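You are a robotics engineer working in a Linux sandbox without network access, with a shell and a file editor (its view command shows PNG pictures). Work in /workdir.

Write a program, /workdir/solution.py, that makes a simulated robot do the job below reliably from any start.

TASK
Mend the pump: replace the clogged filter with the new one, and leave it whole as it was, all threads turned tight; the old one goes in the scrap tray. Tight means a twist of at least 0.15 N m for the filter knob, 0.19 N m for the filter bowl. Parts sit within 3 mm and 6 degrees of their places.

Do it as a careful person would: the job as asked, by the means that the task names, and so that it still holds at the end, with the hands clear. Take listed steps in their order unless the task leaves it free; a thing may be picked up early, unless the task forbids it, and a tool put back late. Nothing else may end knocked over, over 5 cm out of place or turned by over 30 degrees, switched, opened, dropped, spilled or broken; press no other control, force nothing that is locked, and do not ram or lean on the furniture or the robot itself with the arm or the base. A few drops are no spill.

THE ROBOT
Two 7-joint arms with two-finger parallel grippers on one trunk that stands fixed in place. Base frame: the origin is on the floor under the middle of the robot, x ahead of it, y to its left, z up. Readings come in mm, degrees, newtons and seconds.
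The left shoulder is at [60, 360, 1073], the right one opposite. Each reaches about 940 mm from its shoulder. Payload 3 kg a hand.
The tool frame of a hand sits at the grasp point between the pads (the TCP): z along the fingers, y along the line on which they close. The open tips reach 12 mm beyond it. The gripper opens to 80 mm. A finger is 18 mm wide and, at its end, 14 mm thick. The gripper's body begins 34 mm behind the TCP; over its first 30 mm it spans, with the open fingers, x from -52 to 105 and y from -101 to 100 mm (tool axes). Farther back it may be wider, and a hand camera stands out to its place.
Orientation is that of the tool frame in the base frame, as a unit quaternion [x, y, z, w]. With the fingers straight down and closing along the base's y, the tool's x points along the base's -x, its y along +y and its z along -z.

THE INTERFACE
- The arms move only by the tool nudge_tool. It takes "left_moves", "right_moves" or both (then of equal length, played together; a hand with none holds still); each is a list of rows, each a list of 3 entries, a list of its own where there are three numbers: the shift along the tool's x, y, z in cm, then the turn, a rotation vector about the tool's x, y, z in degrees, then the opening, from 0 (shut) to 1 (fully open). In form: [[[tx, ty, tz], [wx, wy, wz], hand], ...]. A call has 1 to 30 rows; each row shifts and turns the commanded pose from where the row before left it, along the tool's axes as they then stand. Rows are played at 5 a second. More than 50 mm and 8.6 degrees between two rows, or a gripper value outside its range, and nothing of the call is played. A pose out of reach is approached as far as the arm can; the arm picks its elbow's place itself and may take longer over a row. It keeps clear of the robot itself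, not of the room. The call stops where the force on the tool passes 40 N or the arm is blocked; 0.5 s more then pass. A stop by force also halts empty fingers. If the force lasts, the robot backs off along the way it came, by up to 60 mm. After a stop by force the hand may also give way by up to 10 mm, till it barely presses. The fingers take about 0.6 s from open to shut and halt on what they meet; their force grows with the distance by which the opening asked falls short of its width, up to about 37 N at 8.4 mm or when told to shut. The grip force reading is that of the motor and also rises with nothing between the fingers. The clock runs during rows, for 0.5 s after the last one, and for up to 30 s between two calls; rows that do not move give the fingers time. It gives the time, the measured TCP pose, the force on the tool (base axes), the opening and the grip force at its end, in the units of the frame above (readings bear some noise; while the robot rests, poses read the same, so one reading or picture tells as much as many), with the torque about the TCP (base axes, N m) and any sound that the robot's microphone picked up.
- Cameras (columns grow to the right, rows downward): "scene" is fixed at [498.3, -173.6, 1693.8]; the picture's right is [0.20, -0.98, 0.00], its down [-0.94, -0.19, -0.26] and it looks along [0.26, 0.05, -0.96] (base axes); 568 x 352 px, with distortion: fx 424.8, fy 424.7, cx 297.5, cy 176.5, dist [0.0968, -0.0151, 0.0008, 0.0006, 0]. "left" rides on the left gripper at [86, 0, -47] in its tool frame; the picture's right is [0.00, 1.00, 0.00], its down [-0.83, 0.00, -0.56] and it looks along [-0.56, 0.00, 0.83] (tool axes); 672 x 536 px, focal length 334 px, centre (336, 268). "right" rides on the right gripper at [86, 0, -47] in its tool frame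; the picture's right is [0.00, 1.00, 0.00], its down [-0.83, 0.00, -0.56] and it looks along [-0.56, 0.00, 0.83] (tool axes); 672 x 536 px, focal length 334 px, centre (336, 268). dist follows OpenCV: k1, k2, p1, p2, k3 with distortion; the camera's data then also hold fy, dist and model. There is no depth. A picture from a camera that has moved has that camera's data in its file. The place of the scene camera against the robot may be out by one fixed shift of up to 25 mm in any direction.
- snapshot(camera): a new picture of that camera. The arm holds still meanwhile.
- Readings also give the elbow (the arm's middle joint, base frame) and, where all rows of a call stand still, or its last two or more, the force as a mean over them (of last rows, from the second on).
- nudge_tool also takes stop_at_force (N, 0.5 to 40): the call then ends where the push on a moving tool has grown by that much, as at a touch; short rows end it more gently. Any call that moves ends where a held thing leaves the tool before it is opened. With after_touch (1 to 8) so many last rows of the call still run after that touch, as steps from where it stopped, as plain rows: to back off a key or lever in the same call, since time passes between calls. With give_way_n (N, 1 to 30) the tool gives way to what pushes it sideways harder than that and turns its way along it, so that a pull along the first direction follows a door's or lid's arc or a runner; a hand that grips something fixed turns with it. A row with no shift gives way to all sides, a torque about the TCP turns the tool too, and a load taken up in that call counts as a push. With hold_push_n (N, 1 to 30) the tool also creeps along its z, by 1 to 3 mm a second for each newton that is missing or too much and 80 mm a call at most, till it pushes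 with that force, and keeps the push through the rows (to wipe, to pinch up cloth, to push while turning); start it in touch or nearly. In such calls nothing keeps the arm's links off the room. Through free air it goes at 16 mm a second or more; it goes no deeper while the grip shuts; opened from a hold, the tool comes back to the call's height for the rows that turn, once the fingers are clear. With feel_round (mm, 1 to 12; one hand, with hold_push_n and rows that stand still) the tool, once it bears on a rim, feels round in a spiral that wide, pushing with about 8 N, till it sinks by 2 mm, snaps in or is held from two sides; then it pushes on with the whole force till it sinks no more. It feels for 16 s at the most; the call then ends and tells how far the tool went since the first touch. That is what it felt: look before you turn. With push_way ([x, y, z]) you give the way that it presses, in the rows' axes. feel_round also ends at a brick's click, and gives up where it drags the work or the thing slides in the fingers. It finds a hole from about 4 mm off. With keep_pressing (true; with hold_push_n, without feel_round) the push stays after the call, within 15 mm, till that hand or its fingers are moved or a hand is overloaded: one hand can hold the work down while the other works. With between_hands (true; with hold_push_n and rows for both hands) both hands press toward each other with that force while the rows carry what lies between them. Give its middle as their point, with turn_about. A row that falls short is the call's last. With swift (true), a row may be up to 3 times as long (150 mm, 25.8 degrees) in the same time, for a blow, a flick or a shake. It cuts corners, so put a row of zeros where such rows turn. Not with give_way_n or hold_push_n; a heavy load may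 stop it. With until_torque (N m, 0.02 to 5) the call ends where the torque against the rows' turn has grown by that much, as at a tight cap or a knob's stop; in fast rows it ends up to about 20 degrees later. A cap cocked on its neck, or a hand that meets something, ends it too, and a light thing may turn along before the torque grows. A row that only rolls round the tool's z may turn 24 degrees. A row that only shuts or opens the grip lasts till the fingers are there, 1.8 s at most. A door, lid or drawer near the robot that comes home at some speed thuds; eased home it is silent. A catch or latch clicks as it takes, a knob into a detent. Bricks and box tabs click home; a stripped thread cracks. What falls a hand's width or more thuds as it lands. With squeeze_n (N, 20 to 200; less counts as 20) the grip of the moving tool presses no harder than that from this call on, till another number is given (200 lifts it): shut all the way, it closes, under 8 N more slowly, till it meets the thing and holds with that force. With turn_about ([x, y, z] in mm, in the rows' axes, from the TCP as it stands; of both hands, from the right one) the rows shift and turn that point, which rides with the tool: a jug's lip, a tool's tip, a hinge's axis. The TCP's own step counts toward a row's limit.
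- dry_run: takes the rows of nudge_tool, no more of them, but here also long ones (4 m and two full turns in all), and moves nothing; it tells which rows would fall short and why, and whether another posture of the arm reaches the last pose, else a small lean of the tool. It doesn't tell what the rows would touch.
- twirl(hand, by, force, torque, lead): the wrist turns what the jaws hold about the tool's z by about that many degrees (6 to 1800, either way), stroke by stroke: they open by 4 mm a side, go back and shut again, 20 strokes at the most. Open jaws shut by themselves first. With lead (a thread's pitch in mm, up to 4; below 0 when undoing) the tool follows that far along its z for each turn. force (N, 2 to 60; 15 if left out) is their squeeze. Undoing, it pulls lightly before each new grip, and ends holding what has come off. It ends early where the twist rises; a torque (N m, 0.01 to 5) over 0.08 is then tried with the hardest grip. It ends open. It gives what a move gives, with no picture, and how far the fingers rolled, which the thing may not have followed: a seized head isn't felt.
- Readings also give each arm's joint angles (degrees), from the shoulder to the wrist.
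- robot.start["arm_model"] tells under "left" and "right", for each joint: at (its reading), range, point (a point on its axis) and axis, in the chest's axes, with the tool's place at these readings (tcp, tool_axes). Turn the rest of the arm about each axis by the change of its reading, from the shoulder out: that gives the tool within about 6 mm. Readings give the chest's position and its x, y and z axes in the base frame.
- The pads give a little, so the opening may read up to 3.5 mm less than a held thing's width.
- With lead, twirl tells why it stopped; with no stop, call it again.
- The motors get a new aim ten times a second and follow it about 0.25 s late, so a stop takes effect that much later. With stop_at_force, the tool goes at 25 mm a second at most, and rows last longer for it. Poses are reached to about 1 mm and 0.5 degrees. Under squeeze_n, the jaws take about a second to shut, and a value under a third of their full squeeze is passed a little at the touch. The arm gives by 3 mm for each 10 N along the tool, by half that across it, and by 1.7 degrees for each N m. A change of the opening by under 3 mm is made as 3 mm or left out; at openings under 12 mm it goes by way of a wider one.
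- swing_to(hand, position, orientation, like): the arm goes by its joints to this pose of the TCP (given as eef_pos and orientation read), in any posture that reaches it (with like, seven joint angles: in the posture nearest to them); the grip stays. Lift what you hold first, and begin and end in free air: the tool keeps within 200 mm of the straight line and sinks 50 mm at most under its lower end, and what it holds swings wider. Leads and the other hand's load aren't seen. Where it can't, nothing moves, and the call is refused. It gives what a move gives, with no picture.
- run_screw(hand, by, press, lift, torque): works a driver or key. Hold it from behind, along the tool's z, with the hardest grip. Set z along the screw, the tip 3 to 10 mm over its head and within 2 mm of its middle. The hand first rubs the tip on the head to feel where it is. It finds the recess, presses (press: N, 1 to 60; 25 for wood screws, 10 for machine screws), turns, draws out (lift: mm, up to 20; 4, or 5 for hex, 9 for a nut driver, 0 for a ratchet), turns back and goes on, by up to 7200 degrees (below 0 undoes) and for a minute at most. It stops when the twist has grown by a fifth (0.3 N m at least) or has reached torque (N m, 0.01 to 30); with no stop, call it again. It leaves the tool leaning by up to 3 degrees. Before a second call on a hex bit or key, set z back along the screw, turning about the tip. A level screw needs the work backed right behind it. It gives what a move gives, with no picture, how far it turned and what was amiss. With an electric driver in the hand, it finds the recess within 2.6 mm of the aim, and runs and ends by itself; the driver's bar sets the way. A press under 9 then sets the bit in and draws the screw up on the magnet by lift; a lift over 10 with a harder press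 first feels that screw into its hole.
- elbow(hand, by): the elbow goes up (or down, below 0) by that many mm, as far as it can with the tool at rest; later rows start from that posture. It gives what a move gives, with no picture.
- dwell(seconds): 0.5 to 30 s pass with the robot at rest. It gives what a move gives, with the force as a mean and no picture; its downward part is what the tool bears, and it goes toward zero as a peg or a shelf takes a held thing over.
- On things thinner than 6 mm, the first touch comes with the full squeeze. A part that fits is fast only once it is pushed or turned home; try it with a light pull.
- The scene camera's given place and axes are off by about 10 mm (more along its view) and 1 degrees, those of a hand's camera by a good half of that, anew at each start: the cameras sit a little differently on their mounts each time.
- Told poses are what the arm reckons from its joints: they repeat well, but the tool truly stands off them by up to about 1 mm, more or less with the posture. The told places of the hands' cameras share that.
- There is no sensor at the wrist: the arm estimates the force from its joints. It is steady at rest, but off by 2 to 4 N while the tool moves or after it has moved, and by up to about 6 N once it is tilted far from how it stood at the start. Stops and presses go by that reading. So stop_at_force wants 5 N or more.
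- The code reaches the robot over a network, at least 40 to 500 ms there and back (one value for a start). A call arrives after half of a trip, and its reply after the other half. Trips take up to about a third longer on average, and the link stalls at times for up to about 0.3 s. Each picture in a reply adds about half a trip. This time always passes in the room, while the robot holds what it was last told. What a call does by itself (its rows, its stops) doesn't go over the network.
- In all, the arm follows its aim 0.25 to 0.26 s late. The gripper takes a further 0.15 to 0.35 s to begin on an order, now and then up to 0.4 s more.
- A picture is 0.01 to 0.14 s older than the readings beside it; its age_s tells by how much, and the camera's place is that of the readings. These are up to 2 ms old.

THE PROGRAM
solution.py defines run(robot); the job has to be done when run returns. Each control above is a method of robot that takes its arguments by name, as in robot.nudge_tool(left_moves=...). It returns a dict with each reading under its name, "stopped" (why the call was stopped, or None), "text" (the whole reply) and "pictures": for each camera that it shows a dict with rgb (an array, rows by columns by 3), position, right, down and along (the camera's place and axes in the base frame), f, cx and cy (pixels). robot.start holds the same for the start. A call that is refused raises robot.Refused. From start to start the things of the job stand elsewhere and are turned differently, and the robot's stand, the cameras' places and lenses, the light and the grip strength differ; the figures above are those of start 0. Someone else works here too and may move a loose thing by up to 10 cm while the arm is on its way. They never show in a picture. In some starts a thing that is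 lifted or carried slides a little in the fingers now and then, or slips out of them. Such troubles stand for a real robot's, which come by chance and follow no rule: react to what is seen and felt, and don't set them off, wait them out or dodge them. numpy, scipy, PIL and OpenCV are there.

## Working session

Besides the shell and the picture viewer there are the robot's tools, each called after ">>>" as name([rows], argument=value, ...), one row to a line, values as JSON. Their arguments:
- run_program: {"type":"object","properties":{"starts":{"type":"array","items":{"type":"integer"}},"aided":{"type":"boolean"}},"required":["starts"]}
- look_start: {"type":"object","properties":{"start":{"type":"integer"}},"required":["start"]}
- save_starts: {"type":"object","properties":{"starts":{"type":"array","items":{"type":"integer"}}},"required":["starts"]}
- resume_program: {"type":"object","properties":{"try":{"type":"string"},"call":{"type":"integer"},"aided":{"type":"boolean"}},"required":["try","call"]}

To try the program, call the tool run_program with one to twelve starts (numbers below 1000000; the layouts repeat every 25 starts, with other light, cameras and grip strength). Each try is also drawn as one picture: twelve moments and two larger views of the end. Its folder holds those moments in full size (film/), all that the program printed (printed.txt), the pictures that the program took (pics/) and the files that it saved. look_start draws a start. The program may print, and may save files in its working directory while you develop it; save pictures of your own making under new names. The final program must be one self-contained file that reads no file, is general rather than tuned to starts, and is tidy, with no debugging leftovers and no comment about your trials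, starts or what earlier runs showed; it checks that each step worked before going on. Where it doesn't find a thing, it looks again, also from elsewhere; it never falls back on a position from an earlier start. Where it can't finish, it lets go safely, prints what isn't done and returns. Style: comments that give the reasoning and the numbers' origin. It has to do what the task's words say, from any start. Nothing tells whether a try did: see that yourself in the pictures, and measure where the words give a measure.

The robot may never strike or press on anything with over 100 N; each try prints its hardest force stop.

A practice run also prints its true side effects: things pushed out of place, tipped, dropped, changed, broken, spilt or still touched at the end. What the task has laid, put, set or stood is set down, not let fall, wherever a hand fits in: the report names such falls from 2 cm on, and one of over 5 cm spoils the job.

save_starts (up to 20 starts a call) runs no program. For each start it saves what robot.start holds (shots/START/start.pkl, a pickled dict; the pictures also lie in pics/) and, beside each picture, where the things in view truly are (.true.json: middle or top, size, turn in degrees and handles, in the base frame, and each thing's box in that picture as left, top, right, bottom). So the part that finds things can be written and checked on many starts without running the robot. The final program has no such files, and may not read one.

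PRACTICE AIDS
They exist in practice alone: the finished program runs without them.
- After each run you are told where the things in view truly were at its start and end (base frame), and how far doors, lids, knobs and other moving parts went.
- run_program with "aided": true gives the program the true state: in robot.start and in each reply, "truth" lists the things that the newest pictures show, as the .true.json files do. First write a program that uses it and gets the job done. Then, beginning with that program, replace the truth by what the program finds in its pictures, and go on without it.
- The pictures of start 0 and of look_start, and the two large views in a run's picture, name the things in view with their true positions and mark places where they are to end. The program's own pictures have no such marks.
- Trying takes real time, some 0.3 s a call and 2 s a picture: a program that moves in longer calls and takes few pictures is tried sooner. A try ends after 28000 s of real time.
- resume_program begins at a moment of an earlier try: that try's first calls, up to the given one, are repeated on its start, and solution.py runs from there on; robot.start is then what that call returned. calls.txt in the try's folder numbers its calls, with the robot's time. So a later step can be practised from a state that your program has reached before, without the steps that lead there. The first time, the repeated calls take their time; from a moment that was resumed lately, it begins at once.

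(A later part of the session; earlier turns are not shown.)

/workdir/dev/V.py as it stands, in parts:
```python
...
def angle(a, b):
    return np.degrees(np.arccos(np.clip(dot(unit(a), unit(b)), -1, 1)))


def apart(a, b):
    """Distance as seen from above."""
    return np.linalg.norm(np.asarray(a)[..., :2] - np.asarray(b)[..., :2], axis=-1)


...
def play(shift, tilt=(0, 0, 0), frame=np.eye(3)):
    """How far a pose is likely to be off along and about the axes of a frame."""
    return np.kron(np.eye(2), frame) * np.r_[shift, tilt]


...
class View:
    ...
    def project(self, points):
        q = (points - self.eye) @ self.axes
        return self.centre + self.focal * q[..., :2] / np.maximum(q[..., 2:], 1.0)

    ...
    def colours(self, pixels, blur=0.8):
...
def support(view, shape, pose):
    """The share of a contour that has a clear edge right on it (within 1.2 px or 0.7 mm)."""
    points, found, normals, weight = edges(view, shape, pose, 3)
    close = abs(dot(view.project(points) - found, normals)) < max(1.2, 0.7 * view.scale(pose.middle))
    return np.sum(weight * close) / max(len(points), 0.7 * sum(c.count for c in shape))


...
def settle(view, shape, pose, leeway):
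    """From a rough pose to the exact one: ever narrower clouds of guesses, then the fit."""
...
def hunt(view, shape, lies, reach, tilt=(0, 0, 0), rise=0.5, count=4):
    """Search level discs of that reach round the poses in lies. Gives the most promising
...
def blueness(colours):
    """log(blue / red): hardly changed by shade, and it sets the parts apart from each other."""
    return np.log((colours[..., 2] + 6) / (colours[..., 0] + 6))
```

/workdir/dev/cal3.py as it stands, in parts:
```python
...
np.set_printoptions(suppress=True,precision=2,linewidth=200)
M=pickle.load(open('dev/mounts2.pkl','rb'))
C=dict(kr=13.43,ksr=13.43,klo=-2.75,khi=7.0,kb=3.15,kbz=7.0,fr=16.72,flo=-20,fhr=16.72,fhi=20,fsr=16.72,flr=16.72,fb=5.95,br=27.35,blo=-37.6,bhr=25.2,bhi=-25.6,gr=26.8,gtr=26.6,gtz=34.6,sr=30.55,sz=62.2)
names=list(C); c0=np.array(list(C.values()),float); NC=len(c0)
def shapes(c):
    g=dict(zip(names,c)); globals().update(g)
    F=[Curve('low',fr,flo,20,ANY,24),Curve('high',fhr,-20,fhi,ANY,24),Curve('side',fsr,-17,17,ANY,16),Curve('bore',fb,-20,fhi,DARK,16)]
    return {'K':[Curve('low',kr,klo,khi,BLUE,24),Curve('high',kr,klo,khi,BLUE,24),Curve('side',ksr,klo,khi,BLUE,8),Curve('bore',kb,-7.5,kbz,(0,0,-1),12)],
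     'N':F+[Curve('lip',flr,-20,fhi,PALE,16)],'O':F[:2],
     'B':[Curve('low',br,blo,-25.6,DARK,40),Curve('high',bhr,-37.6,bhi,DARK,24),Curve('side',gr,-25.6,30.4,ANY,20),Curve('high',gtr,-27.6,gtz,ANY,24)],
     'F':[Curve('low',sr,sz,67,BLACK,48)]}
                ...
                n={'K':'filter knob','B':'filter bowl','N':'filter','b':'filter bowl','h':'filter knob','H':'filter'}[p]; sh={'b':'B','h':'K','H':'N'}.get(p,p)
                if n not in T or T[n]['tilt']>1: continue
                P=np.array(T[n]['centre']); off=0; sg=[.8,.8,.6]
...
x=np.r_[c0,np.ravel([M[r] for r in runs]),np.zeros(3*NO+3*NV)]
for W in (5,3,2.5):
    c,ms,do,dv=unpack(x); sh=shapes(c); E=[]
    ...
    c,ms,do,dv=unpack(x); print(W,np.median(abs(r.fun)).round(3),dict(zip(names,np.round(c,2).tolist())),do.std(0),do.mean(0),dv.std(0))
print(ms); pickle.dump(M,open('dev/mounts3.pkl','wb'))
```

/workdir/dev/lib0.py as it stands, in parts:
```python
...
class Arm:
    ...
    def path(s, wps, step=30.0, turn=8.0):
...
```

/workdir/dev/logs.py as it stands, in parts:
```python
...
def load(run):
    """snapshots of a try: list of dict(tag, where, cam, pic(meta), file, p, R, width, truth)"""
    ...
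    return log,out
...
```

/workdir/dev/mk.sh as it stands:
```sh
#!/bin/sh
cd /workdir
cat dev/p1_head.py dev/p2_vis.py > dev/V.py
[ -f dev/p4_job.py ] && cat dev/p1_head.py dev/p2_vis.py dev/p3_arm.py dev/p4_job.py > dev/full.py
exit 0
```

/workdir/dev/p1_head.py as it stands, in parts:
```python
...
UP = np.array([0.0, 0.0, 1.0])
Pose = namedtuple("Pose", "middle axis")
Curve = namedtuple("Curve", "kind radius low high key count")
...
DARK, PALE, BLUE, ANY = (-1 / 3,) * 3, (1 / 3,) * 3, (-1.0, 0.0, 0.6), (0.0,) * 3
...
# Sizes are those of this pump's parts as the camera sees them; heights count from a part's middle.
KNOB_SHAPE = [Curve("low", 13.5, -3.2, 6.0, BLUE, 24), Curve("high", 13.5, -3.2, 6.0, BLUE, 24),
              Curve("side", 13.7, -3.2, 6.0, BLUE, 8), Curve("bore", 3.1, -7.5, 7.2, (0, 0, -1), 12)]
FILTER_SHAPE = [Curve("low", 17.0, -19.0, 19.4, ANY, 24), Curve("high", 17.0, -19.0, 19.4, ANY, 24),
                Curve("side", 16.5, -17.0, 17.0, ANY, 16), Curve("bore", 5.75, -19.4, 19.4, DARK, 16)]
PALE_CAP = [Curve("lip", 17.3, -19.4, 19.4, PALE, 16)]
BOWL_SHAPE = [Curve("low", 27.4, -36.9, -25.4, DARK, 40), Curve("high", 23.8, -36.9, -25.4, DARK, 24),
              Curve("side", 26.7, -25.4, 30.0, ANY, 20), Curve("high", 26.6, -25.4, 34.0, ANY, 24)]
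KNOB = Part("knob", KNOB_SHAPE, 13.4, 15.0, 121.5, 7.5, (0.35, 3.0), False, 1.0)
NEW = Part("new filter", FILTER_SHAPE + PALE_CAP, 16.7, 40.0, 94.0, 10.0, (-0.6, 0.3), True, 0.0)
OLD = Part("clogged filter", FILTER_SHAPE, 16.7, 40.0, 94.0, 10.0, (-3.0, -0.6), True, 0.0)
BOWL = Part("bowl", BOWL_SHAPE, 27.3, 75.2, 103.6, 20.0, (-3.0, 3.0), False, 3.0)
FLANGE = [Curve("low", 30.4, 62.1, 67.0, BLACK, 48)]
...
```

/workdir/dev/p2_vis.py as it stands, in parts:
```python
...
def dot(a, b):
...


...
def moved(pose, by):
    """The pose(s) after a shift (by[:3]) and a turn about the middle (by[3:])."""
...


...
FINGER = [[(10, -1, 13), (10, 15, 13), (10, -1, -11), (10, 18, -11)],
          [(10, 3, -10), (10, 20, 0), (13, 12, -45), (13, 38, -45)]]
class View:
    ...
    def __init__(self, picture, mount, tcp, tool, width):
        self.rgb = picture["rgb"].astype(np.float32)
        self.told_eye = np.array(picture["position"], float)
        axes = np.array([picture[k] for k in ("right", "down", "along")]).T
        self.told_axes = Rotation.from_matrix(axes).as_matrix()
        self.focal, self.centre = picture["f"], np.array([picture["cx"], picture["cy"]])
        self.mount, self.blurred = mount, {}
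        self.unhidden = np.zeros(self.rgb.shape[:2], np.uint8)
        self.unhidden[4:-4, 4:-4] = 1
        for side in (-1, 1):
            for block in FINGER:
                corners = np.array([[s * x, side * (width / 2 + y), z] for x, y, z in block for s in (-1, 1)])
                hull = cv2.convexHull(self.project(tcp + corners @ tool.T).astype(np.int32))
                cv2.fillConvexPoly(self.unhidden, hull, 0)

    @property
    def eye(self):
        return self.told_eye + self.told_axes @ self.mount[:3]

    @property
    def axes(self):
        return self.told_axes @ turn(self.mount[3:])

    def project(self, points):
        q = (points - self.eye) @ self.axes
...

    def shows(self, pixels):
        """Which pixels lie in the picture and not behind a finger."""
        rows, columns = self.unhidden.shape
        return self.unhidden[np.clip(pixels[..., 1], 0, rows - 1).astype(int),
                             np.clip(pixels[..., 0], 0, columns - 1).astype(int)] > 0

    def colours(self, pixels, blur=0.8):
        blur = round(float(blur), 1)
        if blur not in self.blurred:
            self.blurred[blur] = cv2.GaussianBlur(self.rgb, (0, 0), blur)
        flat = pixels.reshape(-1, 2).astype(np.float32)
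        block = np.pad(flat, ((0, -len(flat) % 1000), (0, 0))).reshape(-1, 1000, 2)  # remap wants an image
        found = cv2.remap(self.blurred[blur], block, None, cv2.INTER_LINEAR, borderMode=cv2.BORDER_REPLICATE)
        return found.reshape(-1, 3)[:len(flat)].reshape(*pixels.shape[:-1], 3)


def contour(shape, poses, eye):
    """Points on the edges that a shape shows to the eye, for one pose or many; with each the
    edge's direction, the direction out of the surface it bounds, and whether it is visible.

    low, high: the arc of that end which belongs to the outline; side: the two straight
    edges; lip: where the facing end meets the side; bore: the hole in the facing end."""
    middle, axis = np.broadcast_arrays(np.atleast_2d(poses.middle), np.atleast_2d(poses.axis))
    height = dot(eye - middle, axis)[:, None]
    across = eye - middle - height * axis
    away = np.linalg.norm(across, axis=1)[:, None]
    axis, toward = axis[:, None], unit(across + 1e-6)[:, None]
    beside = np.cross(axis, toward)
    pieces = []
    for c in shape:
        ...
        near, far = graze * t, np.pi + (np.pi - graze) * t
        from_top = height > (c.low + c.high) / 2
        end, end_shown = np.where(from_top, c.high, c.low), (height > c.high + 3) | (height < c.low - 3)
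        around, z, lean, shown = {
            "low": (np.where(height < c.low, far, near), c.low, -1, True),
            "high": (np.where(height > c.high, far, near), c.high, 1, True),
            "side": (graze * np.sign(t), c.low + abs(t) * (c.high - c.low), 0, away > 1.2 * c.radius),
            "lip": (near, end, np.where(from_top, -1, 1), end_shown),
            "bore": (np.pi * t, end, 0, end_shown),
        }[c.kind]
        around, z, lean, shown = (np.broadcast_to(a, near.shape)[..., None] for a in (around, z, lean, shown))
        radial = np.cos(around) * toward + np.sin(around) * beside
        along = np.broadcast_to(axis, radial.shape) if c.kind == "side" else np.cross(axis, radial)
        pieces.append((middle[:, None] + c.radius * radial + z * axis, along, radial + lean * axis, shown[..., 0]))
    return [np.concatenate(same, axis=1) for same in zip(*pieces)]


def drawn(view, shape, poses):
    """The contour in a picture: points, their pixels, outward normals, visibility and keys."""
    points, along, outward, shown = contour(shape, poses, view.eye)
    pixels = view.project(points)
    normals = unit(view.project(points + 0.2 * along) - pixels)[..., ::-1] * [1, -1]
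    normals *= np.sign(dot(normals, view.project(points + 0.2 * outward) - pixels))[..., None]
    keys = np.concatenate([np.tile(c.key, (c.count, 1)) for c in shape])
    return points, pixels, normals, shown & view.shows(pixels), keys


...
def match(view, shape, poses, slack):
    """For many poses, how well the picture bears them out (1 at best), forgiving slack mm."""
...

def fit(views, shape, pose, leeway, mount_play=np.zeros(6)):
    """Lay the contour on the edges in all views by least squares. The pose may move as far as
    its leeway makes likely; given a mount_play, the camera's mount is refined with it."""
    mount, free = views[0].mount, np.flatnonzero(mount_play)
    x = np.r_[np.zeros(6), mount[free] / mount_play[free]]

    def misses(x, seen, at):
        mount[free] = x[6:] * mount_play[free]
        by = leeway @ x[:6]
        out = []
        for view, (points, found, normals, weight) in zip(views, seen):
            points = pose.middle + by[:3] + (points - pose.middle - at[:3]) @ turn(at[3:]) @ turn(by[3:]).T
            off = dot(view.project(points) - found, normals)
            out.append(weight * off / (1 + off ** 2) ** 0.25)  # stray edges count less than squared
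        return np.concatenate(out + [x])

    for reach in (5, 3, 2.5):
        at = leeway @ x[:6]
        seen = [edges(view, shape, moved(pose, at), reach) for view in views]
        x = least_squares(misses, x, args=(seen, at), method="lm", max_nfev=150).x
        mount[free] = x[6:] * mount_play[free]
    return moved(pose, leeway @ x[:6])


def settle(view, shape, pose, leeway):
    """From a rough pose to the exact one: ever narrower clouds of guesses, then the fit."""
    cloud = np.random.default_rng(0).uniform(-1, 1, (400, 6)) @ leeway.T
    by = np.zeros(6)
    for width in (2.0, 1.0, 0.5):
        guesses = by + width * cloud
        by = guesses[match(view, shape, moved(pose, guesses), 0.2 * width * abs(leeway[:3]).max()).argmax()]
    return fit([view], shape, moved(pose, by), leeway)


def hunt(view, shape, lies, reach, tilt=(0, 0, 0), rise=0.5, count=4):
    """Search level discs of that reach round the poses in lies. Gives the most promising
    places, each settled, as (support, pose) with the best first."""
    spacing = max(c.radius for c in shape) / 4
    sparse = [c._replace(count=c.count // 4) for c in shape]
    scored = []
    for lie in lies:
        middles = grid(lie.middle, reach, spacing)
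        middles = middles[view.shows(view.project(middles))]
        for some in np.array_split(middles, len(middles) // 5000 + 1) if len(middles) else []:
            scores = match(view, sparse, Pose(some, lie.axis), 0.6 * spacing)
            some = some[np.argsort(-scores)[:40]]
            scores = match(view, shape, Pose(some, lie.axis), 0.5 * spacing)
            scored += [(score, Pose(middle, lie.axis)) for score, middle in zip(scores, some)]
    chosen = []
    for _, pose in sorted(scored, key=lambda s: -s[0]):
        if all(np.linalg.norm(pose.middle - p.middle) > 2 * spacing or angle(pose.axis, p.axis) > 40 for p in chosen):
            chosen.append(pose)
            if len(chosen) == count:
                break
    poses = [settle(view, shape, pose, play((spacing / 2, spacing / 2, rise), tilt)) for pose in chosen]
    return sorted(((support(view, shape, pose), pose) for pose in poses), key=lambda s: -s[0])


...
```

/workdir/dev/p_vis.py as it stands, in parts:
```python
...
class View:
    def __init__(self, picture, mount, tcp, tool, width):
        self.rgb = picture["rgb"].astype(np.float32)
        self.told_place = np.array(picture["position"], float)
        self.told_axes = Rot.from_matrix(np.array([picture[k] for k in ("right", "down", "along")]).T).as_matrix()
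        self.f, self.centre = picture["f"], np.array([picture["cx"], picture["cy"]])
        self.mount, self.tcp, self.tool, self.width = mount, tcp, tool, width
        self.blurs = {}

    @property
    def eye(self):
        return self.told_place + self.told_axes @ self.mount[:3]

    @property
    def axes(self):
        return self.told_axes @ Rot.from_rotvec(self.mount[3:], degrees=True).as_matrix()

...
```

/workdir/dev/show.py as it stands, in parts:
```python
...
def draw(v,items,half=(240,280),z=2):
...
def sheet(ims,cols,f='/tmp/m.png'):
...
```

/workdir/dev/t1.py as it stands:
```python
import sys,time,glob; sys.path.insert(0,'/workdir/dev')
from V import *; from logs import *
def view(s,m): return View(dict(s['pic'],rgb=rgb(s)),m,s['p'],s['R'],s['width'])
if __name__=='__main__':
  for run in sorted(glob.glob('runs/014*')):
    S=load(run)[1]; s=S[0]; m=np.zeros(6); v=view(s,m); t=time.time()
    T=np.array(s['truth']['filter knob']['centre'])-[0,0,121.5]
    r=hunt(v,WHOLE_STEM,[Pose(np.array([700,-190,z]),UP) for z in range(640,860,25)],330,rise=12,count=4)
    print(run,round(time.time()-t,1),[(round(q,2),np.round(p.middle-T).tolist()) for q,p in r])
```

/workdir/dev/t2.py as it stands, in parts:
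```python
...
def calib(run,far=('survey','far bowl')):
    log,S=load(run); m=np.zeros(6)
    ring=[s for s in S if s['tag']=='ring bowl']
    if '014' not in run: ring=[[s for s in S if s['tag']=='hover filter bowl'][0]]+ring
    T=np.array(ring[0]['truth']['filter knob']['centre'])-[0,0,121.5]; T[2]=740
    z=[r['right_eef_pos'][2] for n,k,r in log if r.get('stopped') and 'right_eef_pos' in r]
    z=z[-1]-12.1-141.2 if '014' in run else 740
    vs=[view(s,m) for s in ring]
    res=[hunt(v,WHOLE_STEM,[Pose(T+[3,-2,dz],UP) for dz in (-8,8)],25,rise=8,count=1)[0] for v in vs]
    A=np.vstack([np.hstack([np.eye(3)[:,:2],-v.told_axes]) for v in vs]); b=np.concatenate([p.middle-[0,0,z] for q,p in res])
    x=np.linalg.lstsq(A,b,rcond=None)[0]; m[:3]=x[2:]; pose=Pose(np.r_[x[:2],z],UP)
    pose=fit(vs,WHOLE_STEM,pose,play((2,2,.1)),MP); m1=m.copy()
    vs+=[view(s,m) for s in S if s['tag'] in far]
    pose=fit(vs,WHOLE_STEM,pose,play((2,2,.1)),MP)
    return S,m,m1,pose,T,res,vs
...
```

View /tmp/m.png

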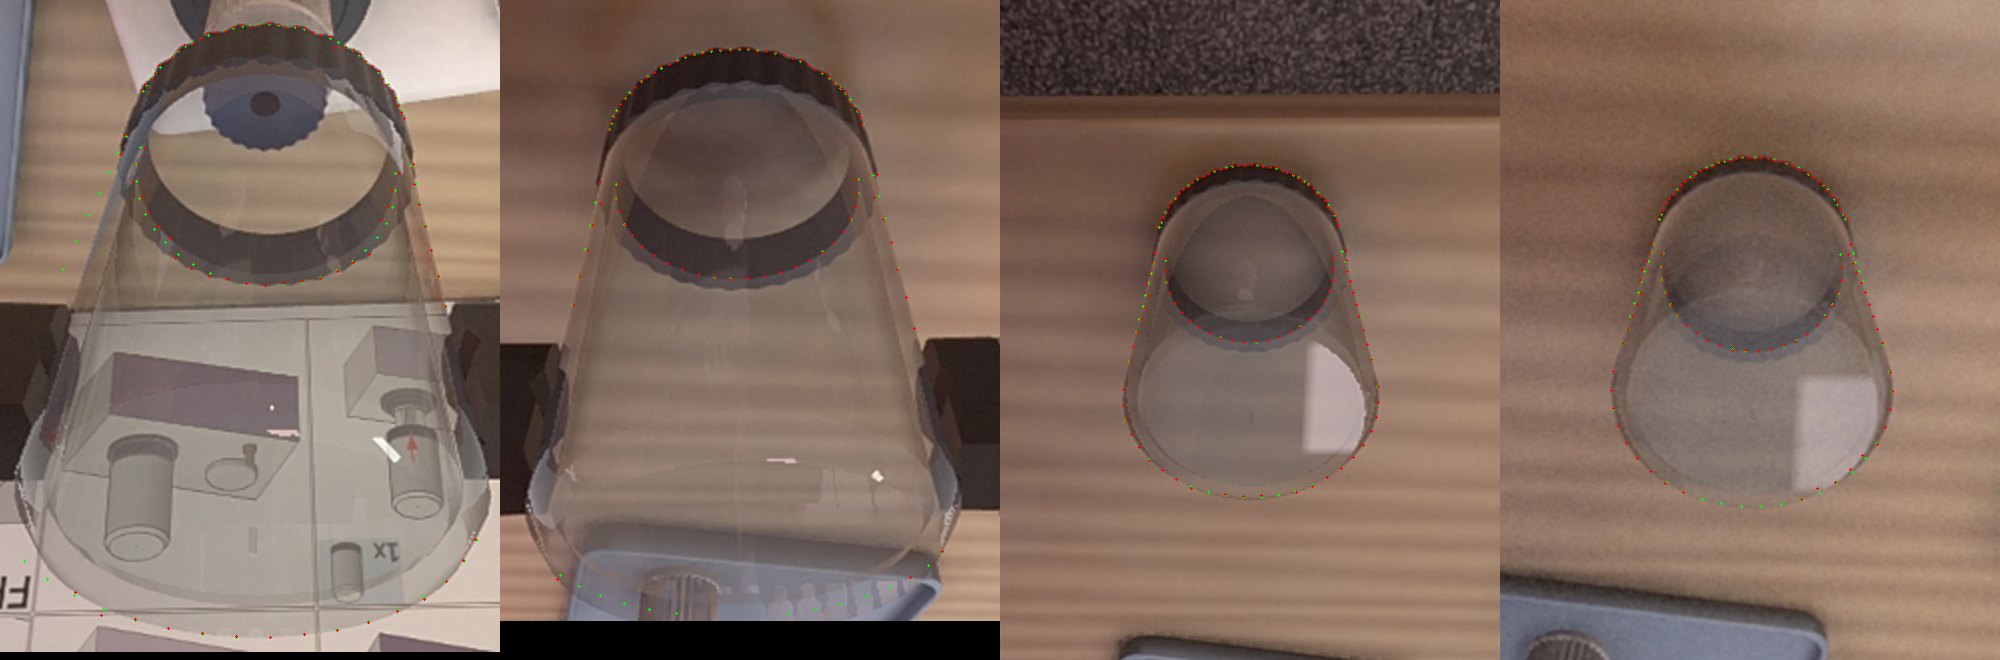

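```bash
cd /workdir; python - <<'E'
s=open('dev/p2_vis.py').read()
s=s.replace('''            "bore": (np.pi * t, end, 0, end_shown),
''','''            "bore": (np.pi * t, end, 0, end_shown),
            "through": (np.pi + 1.2 * t, c.low + c.high - end, 0, abs(height - end) > 0.5 * away),
''').replace('''lip: where the facing end meets the side; bore: the hole in the facing end."""''','''lip: where the facing end meets the side; bore: the hole in the facing end;
    through: the far rim of a ring's hole, as seen through the ring."""''')
open('dev/p2_vis.py','w').write(s)
s=open('dev/p1_head.py').read()
s=s.replace('''Curve("high", 23.8, -36.9, -25.4, DARK, 24),''','''Curve("high", 27.3, -36.9, -25.4, DARK, 16),
              Curve("through", 23.8, -37.6, -25.4, PALE, 24),''')
open('dev/p1_head.py','w').write(s)
s=open('dev/cal3.py').read()
s=s.replace("mounts2.pkl","mounts3.pkl")
s=s.replace("C=dict(kr=13.43,ksr=13.43,klo=-2.75,khi=7.0,kb=3.15,kbz=7.0,fr=16.72,flo=-20,fhr=16.72,fhi=20,fsr=16.72,flr=16.72,fb=5.95,br=27.35,blo=-37.6,bhr=25.2,bhi=-25.6,gr=26.8,gtr=26.6,gtz=34.6,sr=30.55,sz=62.2)","C=dict(kr=13.5,ksr=13.7,klo=-3.2,khi=6.0,kb=3.1,kbz=7.2,fr=17,flo=-19,fhr=17,fhi=19.4,fsr=16.5,flr=17.3,fb=5.75,br=27.4,blo=-36.9,bhr=27.3,bhi=-25.4,gr=26.7,gtr=26.6,gtz=34.,sr=30.4,sz=62.1,tr=23.8,tz=-37.6)")
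s=s.replace("Curve('high',bhr,-37.6,bhi,DARK,24),","Curve('high',bhr,-37.6,bhi,DARK,24),Curve('through',tr,tz,-25.4,PALE,24),").replace("for W in (5,3,2.5)","for W in (3,2.5)").replace("print(ms); ","")
open('dev/cal3.py','w').write(s)
E
dev/mk.sh; python dev/cal3.py
```

```text
60 186
3 0.222 {'kr': 13.48, 'ksr': 13.72, 'klo': -3.14, 'khi': 6.09, 'kb': 3.06, 'kbz': 7.23, 'fr': 16.94, 'flo': -18.52, 'fhr': 17.09, 'fhi': 19.48, 'fsr': 16.45, 'flr': 17.41, 'fb': 5.67, 'br': 27.41, 'blo': -36.8, 'bhr': 27.47, 'bhi': -25.53, 'gr': 26.64, 'gtr': 26.54, 'gtz': 34.13, 'sr': 30.41, 'sz': 62.15, 'tr': 23.85, 'tz': -36.86} [0.44 0.61 0.18] [ 0.1  -0.01  0.  ] [0.1  0.09 0.05]
2.5 0.218 {'kr': 13.5, 'ksr': 13.7, 'klo': -3.36, 'khi': 5.86, 'kb': 3.11, 'kbz': 6.99, 'fr': 17.12, 'flo': -18.12, 'fhr': 17.09, 'fhi': 19.24, 'fsr': 16.49, 'flr': 17.34, 'fb': 5.74, 'br': 27.42, 'blo': -37.07, 'bhr': 27.61, 'bhi': -25.91, 'gr': 26.69, 'gtr': 26.57, 'gtz': 33.95, 'sr': 30.42, 'sz': 61.93, 'tr': 23.92, 'tz': -37.16} [0.49 0.69 0.21] [ 0.12 -0.01  0.01] [0.1  0.1  0.06]
```

```bash
cd /workdir; sed -i 's/Curve("high", 27.3, -36.9, -25.4, DARK, 16)/Curve("high", 27.5, -36.9, -25.6, DARK, 16)/; s/Curve("through", 23.8, -37.6, -25.4, PALE, 24)/Curve("through", 23.9, -37.0, -25.4, PALE, 24)/; s/-19.0, 19.4, ANY/-18.8, 19.4, ANY/g' dev/p1_head.py; dev/mk.sh; cat > dev/t3.py <<'E'
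import sys,pickle; sys.path.insert(0,'/workdir/dev')
from t2 import *
PN={'filter knob':KNOB,'filter bowl':BOWL,'new':NEW,'filter':NEW,'old':OLD,'clogged filter':OLD}
TN={KNOB.name:'filter knob',BOWL.name:'filter bowl',NEW.name:'filter',OLD.name:'clogged filter'}
for run in ['runs/011_start3','runs/011_start15','runs/013_start1','runs/013_start9']:
    S,m,m1,pose,T,res,vs=calib(run); print(run,m,pose.middle-T)
    for s in S:
        w=s['tag'].split(' ',1)
        if w[0] in('grip','lifted','carried','low') and w[1] in PN:
            P=PN[w[1]]; t=s['truth'].get(TN[P.name]); v=view(s,m)
            if not t: continue
            p0=Pose(s['p']+s['R'][:,2]*P.grip,-s['R'][:,2]); t0=time.time()
            p=settle(v,P.shape,p0,play((2.5,.3,2.5),(1,4,0),s['R']))
            o=f"  {s['tag']:22s} q{support(v,P.shape,p):.2f} err{np.round(p.middle-t['centre'],1)} tilt {angle(p.axis,UP):.1f}/{t['tilt']} b{np.median(blueness(v.colours(v.project(p.middle+np.random.uniform(-.5,.5,(60,3))*P.radius)))):.2f}"
            n=[k for k in('clogged filter','filter') if k in s['truth'] and abs(s['truth'][k]['centre'][2]-834)<1]
            if n and apart(s['p'],s['truth'][n[0]]['centre'])<20:
                F=np.r_[s['truth'][n[0]]['centre'][:2],740]
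                q,f=hunt(v,FLANGE,[Pose(pose.middle,UP)],120,rise=1)[0]
                o+=f' flange q{q:.2f} {np.round(f.middle-F,1)}'
            print(o)
E
python dev/t3.py
```

```text
runs/011_start3 [ 2.24  2.19  3.4   0.29  0.15 -0.06] [0.   1.17 0.  ]
  lifted filter bowl     q0.87 err[-0.8  0.3  0.4] tilt 1.2/0 b-0.40 flange q1.00 [-0.5  0.9 -2.3]
  carried filter bowl    q0.93 err[ 1.  -0.1  0.7] tilt 0.9/0 b-0.22
  low filter bowl        q0.93 err[0.2 0.2 0.6] tilt 1.3/1 b-0.32
  lifted filter knob     q0.92 err[-2.1 -0.5 -1.9] tilt 1.5/1 b0.74 flange q1.00 [0.9 1.  0.4]
  carried filter knob    q0.92 err[ 3.6  0.5 -1.1] tilt 1.8/1 b0.55
  low filter knob        q0.92 err[ 3.1  0.  -1.3] tilt 1.8/1 b0.55
  grip old               q0.93 err[-1.4  0.9  0.4] tilt 1.0/0 b-1.12 flange q1.00 [-89.1   0.5   1.1]
  lifted old             q1.00 err[ 3.3  0.6 -0.7] tilt 0.3/0 b-1.14
  carried old            q0.97 err[1.9 1.9 0.2] tilt 18.9/18 b-1.22
  grip new               q0.74 err[-1.4  0.9 -0. ] tilt 3.6/1 b-0.37
  lifted new             q0.80 err[ 2.7  0.6 -1.2] tilt 5.2/0 b-0.39
  carried new            q0.81 err[ 2.1  0.9 -1. ] tilt 4.6/1 b-0.40
runs/011_start15 [ 0.85 10.42  6.98  0.06 -0.27  0.21] [0.1  0.52 0.  ]
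  lifted filter bowl     q0.73 err[-0.9 -0.6  1.3] tilt 1.7/1 b-0.20 flange q1.00 [-0.6  0.2 -1.6]
  carried filter bowl    q0.90 err[-0.7  0.9  1.6] tilt 2.4/1 b-0.05
  low filter bowl        q0.86 err[0.1 0.4 0.9] tilt 1.1/1 b-0.32
  lifted filter knob     q0.95 err[-1.  -1.2 -0.9] tilt 3.9/1 b0.86 flange q1.00 [-0.4  0.3 -1.2]
  carried filter knob    q0.95 err[ 1.9  0.2 -1.4] tilt 3.4/1 b0.60
  low filter knob        q0.95 err[ 1.3  0.6 -0.7] tilt 3.3/1 b0.56
  grip old               q0.93 err[-1.8  0.1  0.7] tilt 1.3/0 b-1.01 flange q0.99 [-0.6  0.5 -1. ]
  lifted old             q1.00 err[-1.9 -0.2  0.5] tilt 0.9/1 b-1.13
  carried old            q0.94 err[-2.4 -0.2  0.1] tilt 17.3/17 b-1.07
  grip new               q0.85 err[-2.2  0.9  1.1] tilt 0.6/0 b-0.30
  lifted new             q0.82 err[ 1.3 -0.1 -1.1] tilt 5.0/1 b-0.38
  carried new            q0.87 err[ 1.   0.3 -0.5] tilt 0.7/1 b-0.40
runs/013_start1 [-0.38 -3.97 -5.79  0.25  0.23  0.5 ] [ 0.53 -0.74 -0.  ]
  grip filter bowl       q0.48 err[-2.7 -1.   5.9] tilt 9.5/1 b0.29 flange q1.00 [-0.6 -0.4 -1.6]
  lifted filter bowl     q0.74 err[-0.  -0.5  0.1] tilt 1.0/0 b-0.17 flange q1.00 [-0.6 -0.6 -2. ]
  low filter bowl        q0.90 err[ 0.2 -0.8  0.6] tilt 1.5/1 b-0.34
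  grip filter knob       q1.00 err[ 0.2  2.  -2.4] tilt 2.4/1 b0.55 flange q1.00 [-0.7 -1.  -0.9]
  lifted filter knob     q1.00 err[ 0.1  1.9 -1.9] tilt 2.6/1 b0.58 flange q1.00 [-0.8 -1.2 -0.5]
  low filter knob        q0.98 err[ 3.  -1.  -1.8] tilt 1.7/1 b0.67
  grip clogged filter    q0.82 err[-3.7 -0.6  1.8] tilt 2.7/0 b-1.04 flange q1.00 [-0.5 -1.1 -1.4]
  lifted old             q1.00 err[ 3.  -0.6 -1.7] tilt 0.2/0 b-1.07
  carried old            q0.94 err[ 2.2  0.6 -0.5] tilt 23.8/23 b-1.14
  grip filter            q0.85 err[-1.5 -0.3 -0.3] tilt 1.0/0 b-0.38
  carried filter         q0.87 err[ 2.6 -0.2 -1.5] tilt 0.6/1 b-0.38
  grip filter knob       q0.96 err[ 4.1 -1.1 -2.4] tilt 2.6/0 b0.63
  carried filter knob    q0.92 err[ 3.4 -1.1 -2. ] tilt 3.1/0 b0.51 flange q1.00 [-0.2 -1.3 -0.8]
  grip filter bowl       q0.85 err[ 0.1 -0.7 -1. ] tilt 0.4/0 b-0.32
  carried filter bowl    q0.94 err[ 0.5 -0.8 -0.5] tilt 0.6/1 b-0.36 flange q1.00 [-0.   0.1 -0.6]
runs/013_start9 [ 3.16  5.73 -0.63 -0.32  0.47 -0.15] [ 0.16 -0.47 -0.  ]
  grip filter bowl       q0.40 err[ 5.4  2.7 -6.9] tilt 5.0/0 b0.27 flange q1.00 [ 0.4 -0.2  1.2]
  lifted filter bowl     q0.80 err[ 0.1 -0.6  2.3] tilt 2.5/0 b-0.45 flange q1.00 [-0.6 -0.8 -2.6]
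  low filter bowl        q0.87 err[-0.5 -0.7  0.5] tilt 0.4/1 b-0.38
  grip filter knob       q1.00 err[ 0.5  1.  -1.5] tilt 0.5/2 b0.66 flange q1.00 [-0.8 -1.  -0.6]
  lifted filter knob     q1.00 err[ 0.   1.5 -1.2] tilt 0.3/2 b0.70 flange q1.00 [-1.2 -0.7 -1.2]
  low filter knob        q1.00 err[ 1.4  0.  -0.9] tilt 0.8/2 b0.49
  grip clogged filter    q0.89 err[-1.9 -0.8  0.4] tilt 1.0/0 b-1.07 flange q1.00 [-1.  -0.7 -0.7]
  lifted old             q1.00 err[ 1.8 -0.5 -1.3] tilt 0.7/1 b-1.13
  carried old            q0.98 err[-1.1 -0.8 -0.5] tilt 30.3/31 b-1.23
  grip filter            q0.78 err[-2.2  0.5  0.3] tilt 3.4/0 b-0.40
  carried filter         q0.88 err[ 1.5 -0.9 -1. ] tilt 0.3/0 b-0.40
  grip filter knob       q0.90 err[ 1.2 -0.7 -1.9] tilt 2.8/0 b0.54
  carried filter knob    q0.99 err[ 2.4 -0.6 -1. ] tilt 2.6/0 b0.53 flange q1.00 [-0.1 -0.8 -0.3]
  grip filter bowl       q0.78 err[-0.6 -0.2 -1. ] tilt 0.1/0 b-0.37
  carried filter bowl    q0.91 err[-0.3 -0.2  0.4] tilt 0.2/0 b-0.22 flange q1.00 [-0.7 -1.  -0.7]
```

```bash
cd /workdir; cat > dev/t4.py <<'E'
import sys,pickle; sys.path.insert(0,'/workdir/dev')
from show import *
np.set_printoptions(suppress=True,precision=2,linewidth=200)
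M=pickle.load(open('dev/mounts3.pkl','rb')); out=[]
for run,tag,P,n in [('runs/013_start1','carried filter knob',KNOB,'filter knob'),('runs/013_start1','lifted filter knob',KNOB,'filter knob'),('runs/013_start1','carried filter',NEW,'filter'),('runs/013_start1','grip filter',NEW,'filter')]:
    s=[s for s in load(run)[1] if s['tag']==tag][-1]; v=view(s,M[run]); T=np.array(s['truth'][n]['centre'])
    p0=Pose(s['p']+s['R'][:,2]*P.grip,-s['R'][:,2])
    p=settle(v,P.shape,p0,play((2.5,.3,2.5),(1,4,0),s['R'])); print(np.round(p.middle-T,1),angle(p.axis,UP),support(v,P.shape,p),s['p'],T,s['width'])
    z=4 if P is KNOB else 2.4
    out.append(draw(v,[(P.shape,p)],(250,280),z)); out.append(draw(v,[(P.shape,Pose(T,UP))],(250,280),z))
sheet(out,4)
E
python dev/t4.py
```

```text
[ 3.1 -1.1 -1.8] 3.299844963231187 0.9243697478991598 [ 711.1 -222.3  893.3] [ 712. -222.  888.] 26.2
[ 0.   1.6 -1.6] 2.5784694405978446 1.0 [ 710.2 -220.4  904.7] [ 711. -219.  895.] 26.8
[ 2.3 -0.1 -1.3] 0.8200080247502117 0.8676470588235294 [ 710.4 -221.6  908.2] [ 711. -222.  900.] 32.6
[-1.8 -0.3 -0.1] 0.9161007612347933 0.8493059731958249 [ 815.8 -446.6  773. ] [ 816. -447.  765.] 32.6
```

View /tmp/m.png

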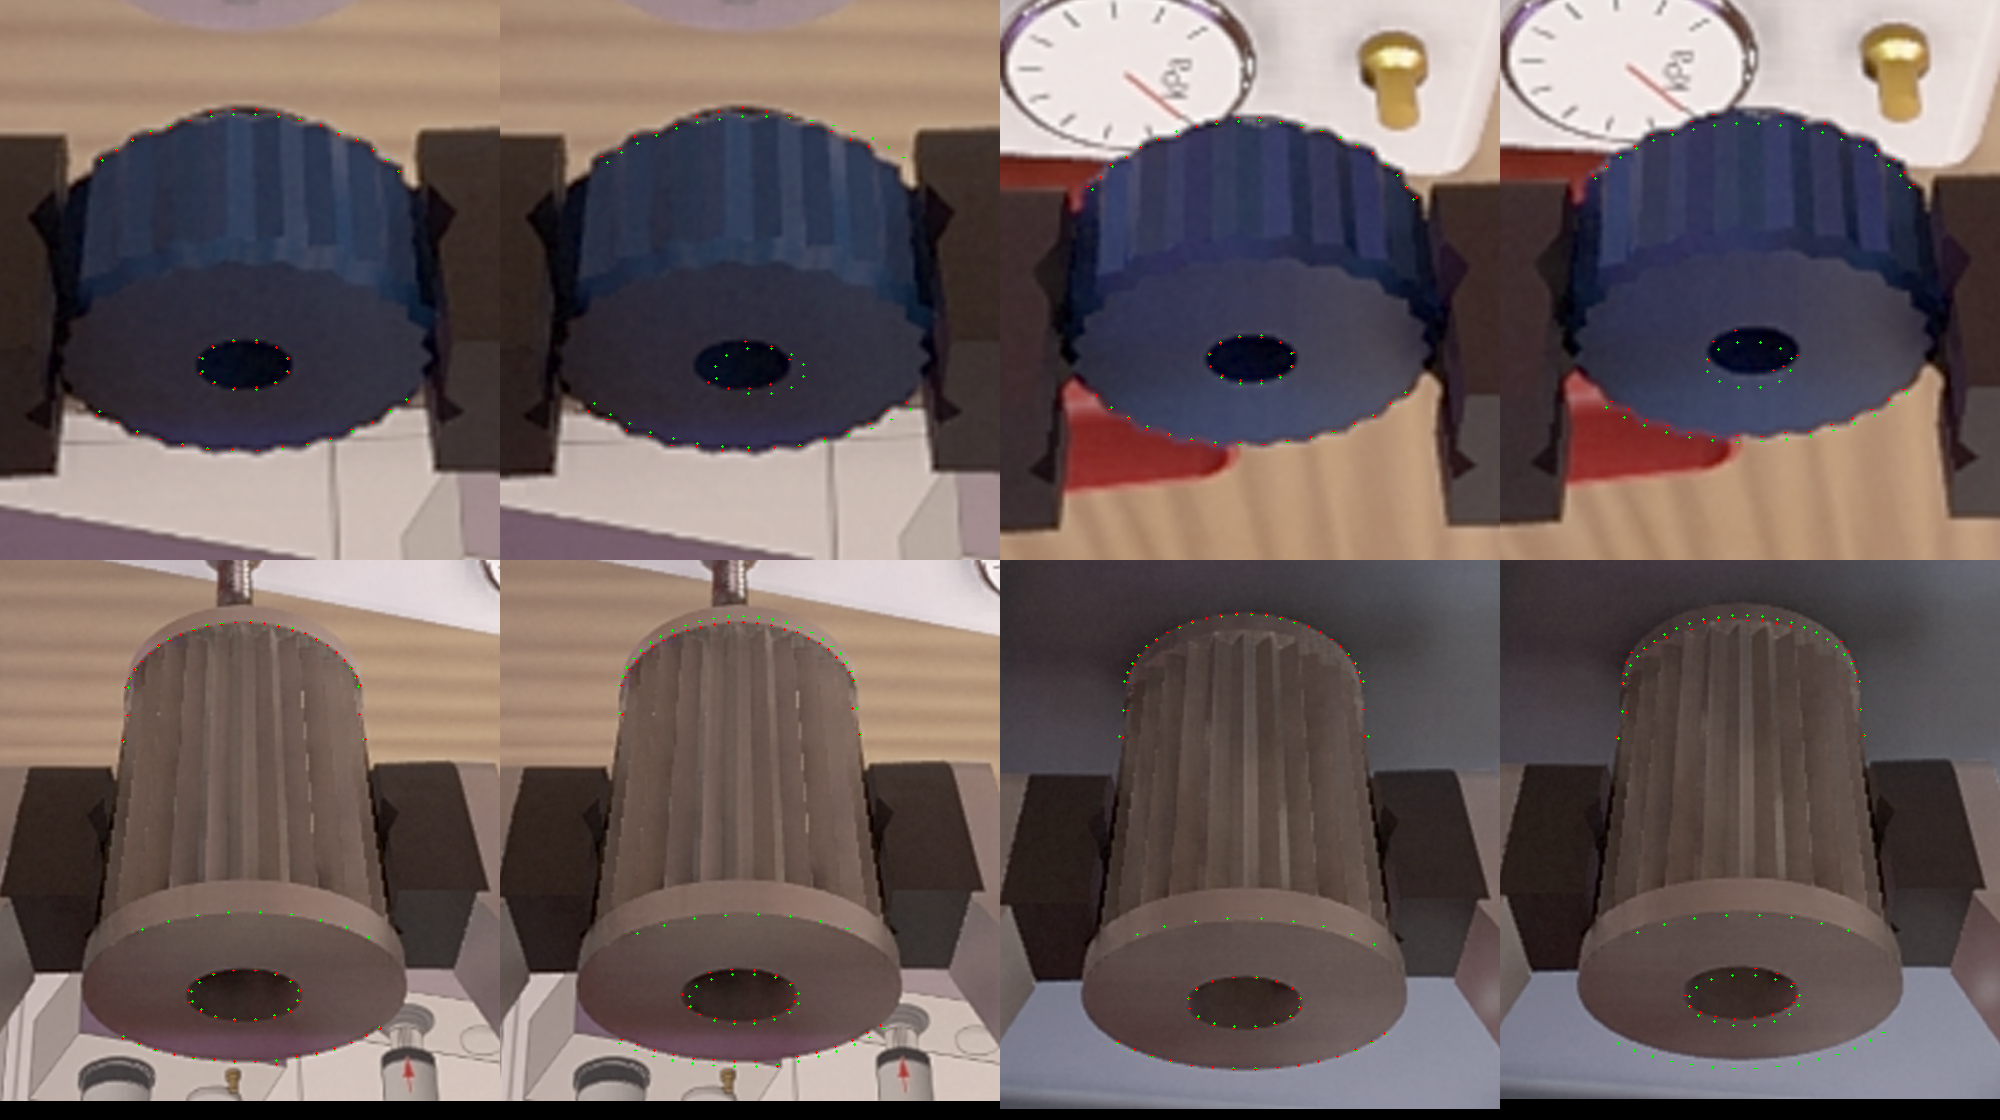

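```bash
cd /workdir; python - <<'E'
s=open('dev/p2_vis.py').read()
a=s.index('        self.mount, self.blurred = mount, {}'); b=s.index('    @property\n    def eye')
s=s[:a]+'''        self.mount, self.tcp, self.tool, self.width = mount, tcp, tool, width
        self.blurred = {}
        self.fingers = np.zeros(self.rgb.shape[:2], np.uint8)
        for side in (-1, 1):
            for block in FINGER:
                corners = np.array([[s * x, side * (width / 2 + y), z] for x, y, z in block for s in (-1, 1)])
                hull = cv2.convexHull(self.project(tcp + corners @ tool.T).astype(np.int32))
                cv2.fillConvexPoly(self.fingers, hull, 1)

'''+s[b:]
a=s.index('    def shows(self'); b=s.index('    def colours(')
s=s[:a]+'''    def shows(self, points):
        """Which points lie in the picture and not behind a finger. The camera sits midway
        between the pads, so they cannot hide what lies between their planes."""
        pixels = self.project(points)
        inside = np.clip(pixels, 4, np.array(self.fingers.shape[::-1]) - 5)
        between = abs((points - self.tcp) @ self.tool[:, 1]) < self.width / 2 + 2
        hidden = self.fingers[inside[..., 1].astype(int), inside[..., 0].astype(int)] > 0
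        return (inside == pixels).all(-1) & (between | ~hidden)

'''+s[b:]
s=s.replace('shown & view.shows(pixels)','shown & view.shows(points)').replace('view.shows(view.project(middles))','view.shows(middles)')
s=s.replace('for reach in (5, 3, 2.5):','for reach in (4, 2.5, 2):')
open('dev/p2_vis.py','w').write(s)
s=open('dev/p1_head.py').read()
a=s.index('FILTER_SHAPE ='); b=s.index('BOWL_SHAPE =')
s=s[:a]+'''FILTER_SHAPE = [Curve("low", 17.0, -20.0, 19.6, ANY, 24), Curve("high", 17.0, -20.0, 19.6, ANY, 24),
                Curve("side", 16.5, -17.0, 17.0, ANY, 16), Curve("bore", 5.75, -19.6, 19.6, DARK, 16)]
PALE_CAP = [Curve("lip", 17.0, -17.2, 17.2, PALE, 16), Curve("low", 17.0, -17.2, 17.2, ANY, 12)]
'''+s[b:]
open('dev/p1_head.py','w').write(s)
s=open('dev/cal3.py').read()
s=s.replace("'N':F+[Curve('lip',flr,-20,fhi,PALE,16)]","'N':F+[Curve('lip',17,-20,flr,PALE,16),Curve('low',17,fl2,17,ANY,12)]").replace("flr=17.3","flr=17.2,fl2=-17.2").replace("flo=-19,","flo=-20,").replace("Curve('low',fr,flo","Curve('low',17,flo").replace("for W in (3,2.5)","for W in (2.5,2)").replace("'grip':","").replace("use={","use={'grip filter':'H','grip new':'H','lifted new':'H','grip filter knob':'h','lifted filter knob':'h',").replace("if n not in T or T[n]['tilt']>1: continue","if n not in T or T[n]['tilt']>1: continue")
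open('dev/cal3.py','w').write(s)
E
dev/mk.sh; python dev/cal3.py
```

```text
71 198
2.5 0.22 {'kr': 13.48, 'ksr': 13.72, 'klo': -3.13, 'khi': 6.09, 'kb': 3.05, 'kbz': 7.22, 'fr': 17.0, 'flo': -19.68, 'fhr': 16.97, 'fhi': 19.72, 'fsr': 16.47, 'flr': 17.17, 'fl2': -16.82, 'fb': 5.7, 'br': 27.42, 'blo': -36.78, 'bhr': 27.45, 'bhi': -25.45, 'gr': 26.64, 'gtr': 26.48, 'gtz': 34.27, 'sr': 30.43, 'sz': 62.05, 'tr': 23.78, 'tz': -36.76} [0.38 0.53 0.18] [0.06 0.01 0.01] [0.1  0.09 0.05]
2 0.227 {'kr': 13.51, 'ksr': 13.72, 'klo': -3.35, 'khi': 5.87, 'kb': 3.11, 'kbz': 6.95, 'fr': 17.0, 'flo': -19.88, 'fhr': 16.95, 'fhi': 19.59, 'fsr': 16.47, 'flr': 16.81, 'fl2': -16.99, 'fb': 5.76, 'br': 27.45, 'blo': -37.03, 'bhr': 27.62, 'bhi': -25.84, 'gr': 26.68, 'gtr': 26.54, 'gtz': 34.02, 'sr': 30.46, 'sz': 61.77, 'tr': 23.85, 'tz': -37.01} [0.44 0.63 0.22] [0.05 0.   0.01] [0.1  0.1  0.06]
```

```bash
cd /workdir; python - <<'E'
s=open('dev/p1_head.py').read()
s=s.replace('-20.0, 19.6, ANY','-19.7, 19.7, ANY').replace('5.75, -19.6, 19.6','5.7, -19.7, 19.7').replace('-17.2, 17.2','-17.0, 17.0')
s=s.replace('-3.2, 6.0, BLUE','-3.1, 6.1, BLUE')
open('dev/p1_head.py','w').write(s)
s=open('dev/p2_vis.py').read()
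s=s.replace('''def fit(views, shape, pose, leeway, mount_play=np.zeros(6)):''','''def fit(views, shape, pose, leeway, start=np.zeros(6), mount_play=np.zeros(6)):''')
s=s.replace("x = np.r_[np.zeros(6), mount[free] / mount_play[free]]","x = np.r_[start, mount[free] / mount_play[free]]")
a=s.index('def settle('); b=s.index('def hunt(')
s=s[:a]+'''def settle(view, shape, pose, leeway):
    """From a rough pose to the exact one: ever narrower clouds of guesses, then the fit."""
    cloud = np.random.default_rng(0).uniform(-1, 1, (400, 6)) * leeway.any(0)
    best = np.zeros(6)
    for width in (2.0, 1.0, 0.5, 0.2):
        guesses = best + width * cloud
        scores = match(view, shape, moved(pose, guesses @ leeway.T), 0.2 * width * abs(leeway[:3]).max())
        best = guesses[(scores - 0.003 * dot(guesses, guesses)).argmax()]
    return fit([view], shape, pose, leeway, best)


'''+s[b:]
open('dev/p2_vis.py','w').write(s)
E
sed -i 's/play((2,2,.1)),MP)/play((2,2,.1)),mount_play=MP)/' dev/t2.py; sed -i 's/play((2.5,.3,2.5),(1,4,0)/play((2,.3,2),(1,2,0)/' dev/t3.py
dev/mk.sh; python dev/t3.py | grep -v "bowl"
```

```text
runs/011_start3 [ 2.23  2.24  3.31  0.29  0.15 -0.05] [0.   1.17 0.  ]
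  lifted filter knob     q0.96 err[-1.3  0.  -1.4] tilt 0.5/1 b0.73 flange q1.00 [ 0.7  1.  -0.1]
  carried filter knob    q0.89 err[ 2.5  0.6 -0.4] tilt 0.8/1 b0.56
  low filter knob        q0.93 err[ 1.9  0.1 -0.6] tilt 0.7/1 b0.48
  grip old               q0.92 err[ 0.1  0.9 -0.4] tilt 0.4/0 b-1.10 flange q1.00 [-0.2  1.6 -0.4]
  lifted old             q0.99 err[ 1.3  0.7 -0.3] tilt 0.3/0 b-1.13
  carried old            q0.93 err[0.2 0.8 0. ] tilt 18.4/18 b-1.23
  grip new               q0.89 err[ 0.1  0.8 -0.3] tilt 0.2/1 b-0.37
  lifted new             q0.90 err[ 1.1  0.8 -0.4] tilt 0.2/0 b-0.40
  carried new            q0.93 err[ 0.6  0.8 -0.1] tilt 0.4/1 b-0.40
runs/011_start15 [ 0.83 10.43  6.86  0.05 -0.27  0.22] [0.1  0.52 0.  ]
  lifted filter knob     q0.97 err[-0.4 -0.3 -0.2] tilt 2.5/1 b0.83 flange q1.00 [-0.2  0.6  0.1]
  carried filter knob    q0.95 err[ 0.6  0.3 -0.6] tilt 1.8/1 b0.65
  low filter knob        q0.90 err[ 0.3  0.6 -0.1] tilt 1.9/1 b0.58
  grip old               q0.92 err[-0.5  0.1 -0.1] tilt 1.5/0 b-1.04 flange q0.99 [-0.8  0.5 -0.6]
  lifted old             q1.00 err[-0.6 -0.2 -0.3] tilt 0.6/1 b-1.09
  carried old            q0.94 err[0.8 1.  0. ] tilt 20.3/17 b-1.09
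  grip new               q0.91 err[-1.   0.9  0.4] tilt 0.2/0 b-0.30
  lifted new             q0.91 err[-0.  -0.  -0.3] tilt 0.6/1 b-0.38
  carried new            q0.95 err[-0.7  0.4 -0.1] tilt 0.4/1 b-0.40
runs/013_start1 [-0.38 -3.92 -5.9   0.25  0.24  0.5 ] [ 0.53 -0.74 -0.  ]
  grip filter knob       q0.99 err[-0.   0.5 -1.5] tilt 1.0/1 b0.64 flange q1.00 [-0.7 -1.3 -0. ]
  lifted filter knob     q0.97 err[-0.2  0.3 -0.9] tilt 1.0/1 b0.60 flange q1.00 [-0.9 -1.4  0.1]
  low filter knob        q0.95 err[ 1.4 -1.  -0.8] tilt 0.3/1 b0.57
  grip clogged filter    q0.91 err[-0.3 -0.5 -0.7] tilt 0.6/0 b-1.04 flange q1.00 [-1.1 -1.1 -0.4]
  lifted old             q0.95 err[ 0.7 -0.7 -1. ] tilt 0.3/0 b-1.07
  carried old            q0.90 err[ 0.2 -0.4 -0.8] tilt 23.1/23 b-1.08
  grip filter            q0.90 err[ 0.2 -0.3 -1.2] tilt 0.3/0 b-0.38
  carried filter         q0.90 err[ 3.2 -0.2 -1.8] tilt 2.1/1 b-0.37
  grip filter knob       q0.87 err[ 1.1 -0.9 -0.7] tilt 0.6/0 b0.63
  carried filter knob    q0.94 err[ 1.9 -1.2 -1.1] tilt 1.7/0 b0.59 flange q1.00 [-0.7 -1.3  0.4]
runs/013_start9 [ 3.15  5.78 -0.72 -0.32  0.47 -0.15] [ 0.16 -0.46 -0.  ]
  grip filter knob       q0.97 err[ 0.3  0.  -0.8] tilt 0.7/2 b0.68 flange q1.00 [-0.9 -1.2  0.1]
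  lifted filter knob     q0.96 err[-0.2  0.6 -0.6] tilt 0.8/2 b0.68 flange q1.00 [-1.3 -1.1  0.2]
  low filter knob        q0.94 err[ 0.3  0.  -0.2] tilt 0.9/2 b0.47
  grip clogged filter    q0.89 err[-0.6 -0.9 -0.4] tilt 0.7/0 b-1.06 flange q1.00 [-1.1 -0.7 -0.4]
  lifted old             q0.90 err[ 3.1 -0.7 -2. ] tilt 0.5/1 b-1.13
  carried old            q0.98 err[ 0.2 -0.1 -0.5] tilt 30.7/31 b-1.23
  grip filter            q0.93 err[-0.5  0.4 -0.3] tilt 0.4/0 b-0.41
  carried filter         q0.88 err[-0.3 -0.9 -0.5] tilt 0.1/0 b-0.42
  grip filter knob       q0.85 err[-0.3 -0.7 -0.9] tilt 1.1/0 b0.55
  carried filter knob    q0.93 err[ 1.3 -0.6 -0.3] tilt 1.3/0 b0.53 flange q1.00 [-0.3 -0.8  0.3]
```

```bash
cd /workdir; grep -n "" runs/013_start9/calls.txt | sed -n '1,3p;178,192p' | cut -c1-170; python - <<'E'
import sys; sys.path.insert(0,'dev')
from logs import *
for s in load('runs/013_start9')[1]:
    if s['tag'] in('carried filter knob','above knob','above bowl','carried filter bowl','above filter'): print(s['i'],s['tag'],s['p'],s['truth'].get('filter',{}).get('centre'))
E
```

```text
1:1 2.7 s nudge_tool
2:2 4.9 s nudge_tool
3:3 5.2 s snapshot
178:178 319.3 s nudge_tool
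179:179 321.2 s nudge_tool
180:180 324.9 s nudge_tool
181:181 326.2 s nudge_tool
182:182 329.8 s nudge_tool
183:183 330.8 s nudge_tool
184:184 336.6 s nudge_tool
185:185 340.2 s nudge_tool
186:186 342.4 s nudge_tool
187:187 349.3 s nudge_tool
188:188 350.9 s nudge_tool
189:189 351.8 s nudge_tool
190:190 353.7 s nudge_tool
191:191 357.3 s nudge_tool
192:192 358.7 s nudge_tool
128 above filter [ 706.2 -383.4  931.2] [747.0, -383.0, 764.0]
144 above knob [ 600.2 -559.3  929.5] [742.0, -185.0, 834.0]
153 carried filter knob [ 743.9 -185.1  892.8] [742.0, -185.0, 834.0]
211 above bowl [ 561.2 -421.2  950.2] [742.0, -185.0, 834.0]
220 carried filter bowl [ 742.3 -185.1  942.3] [742.0, -185.0, 834.0]
```

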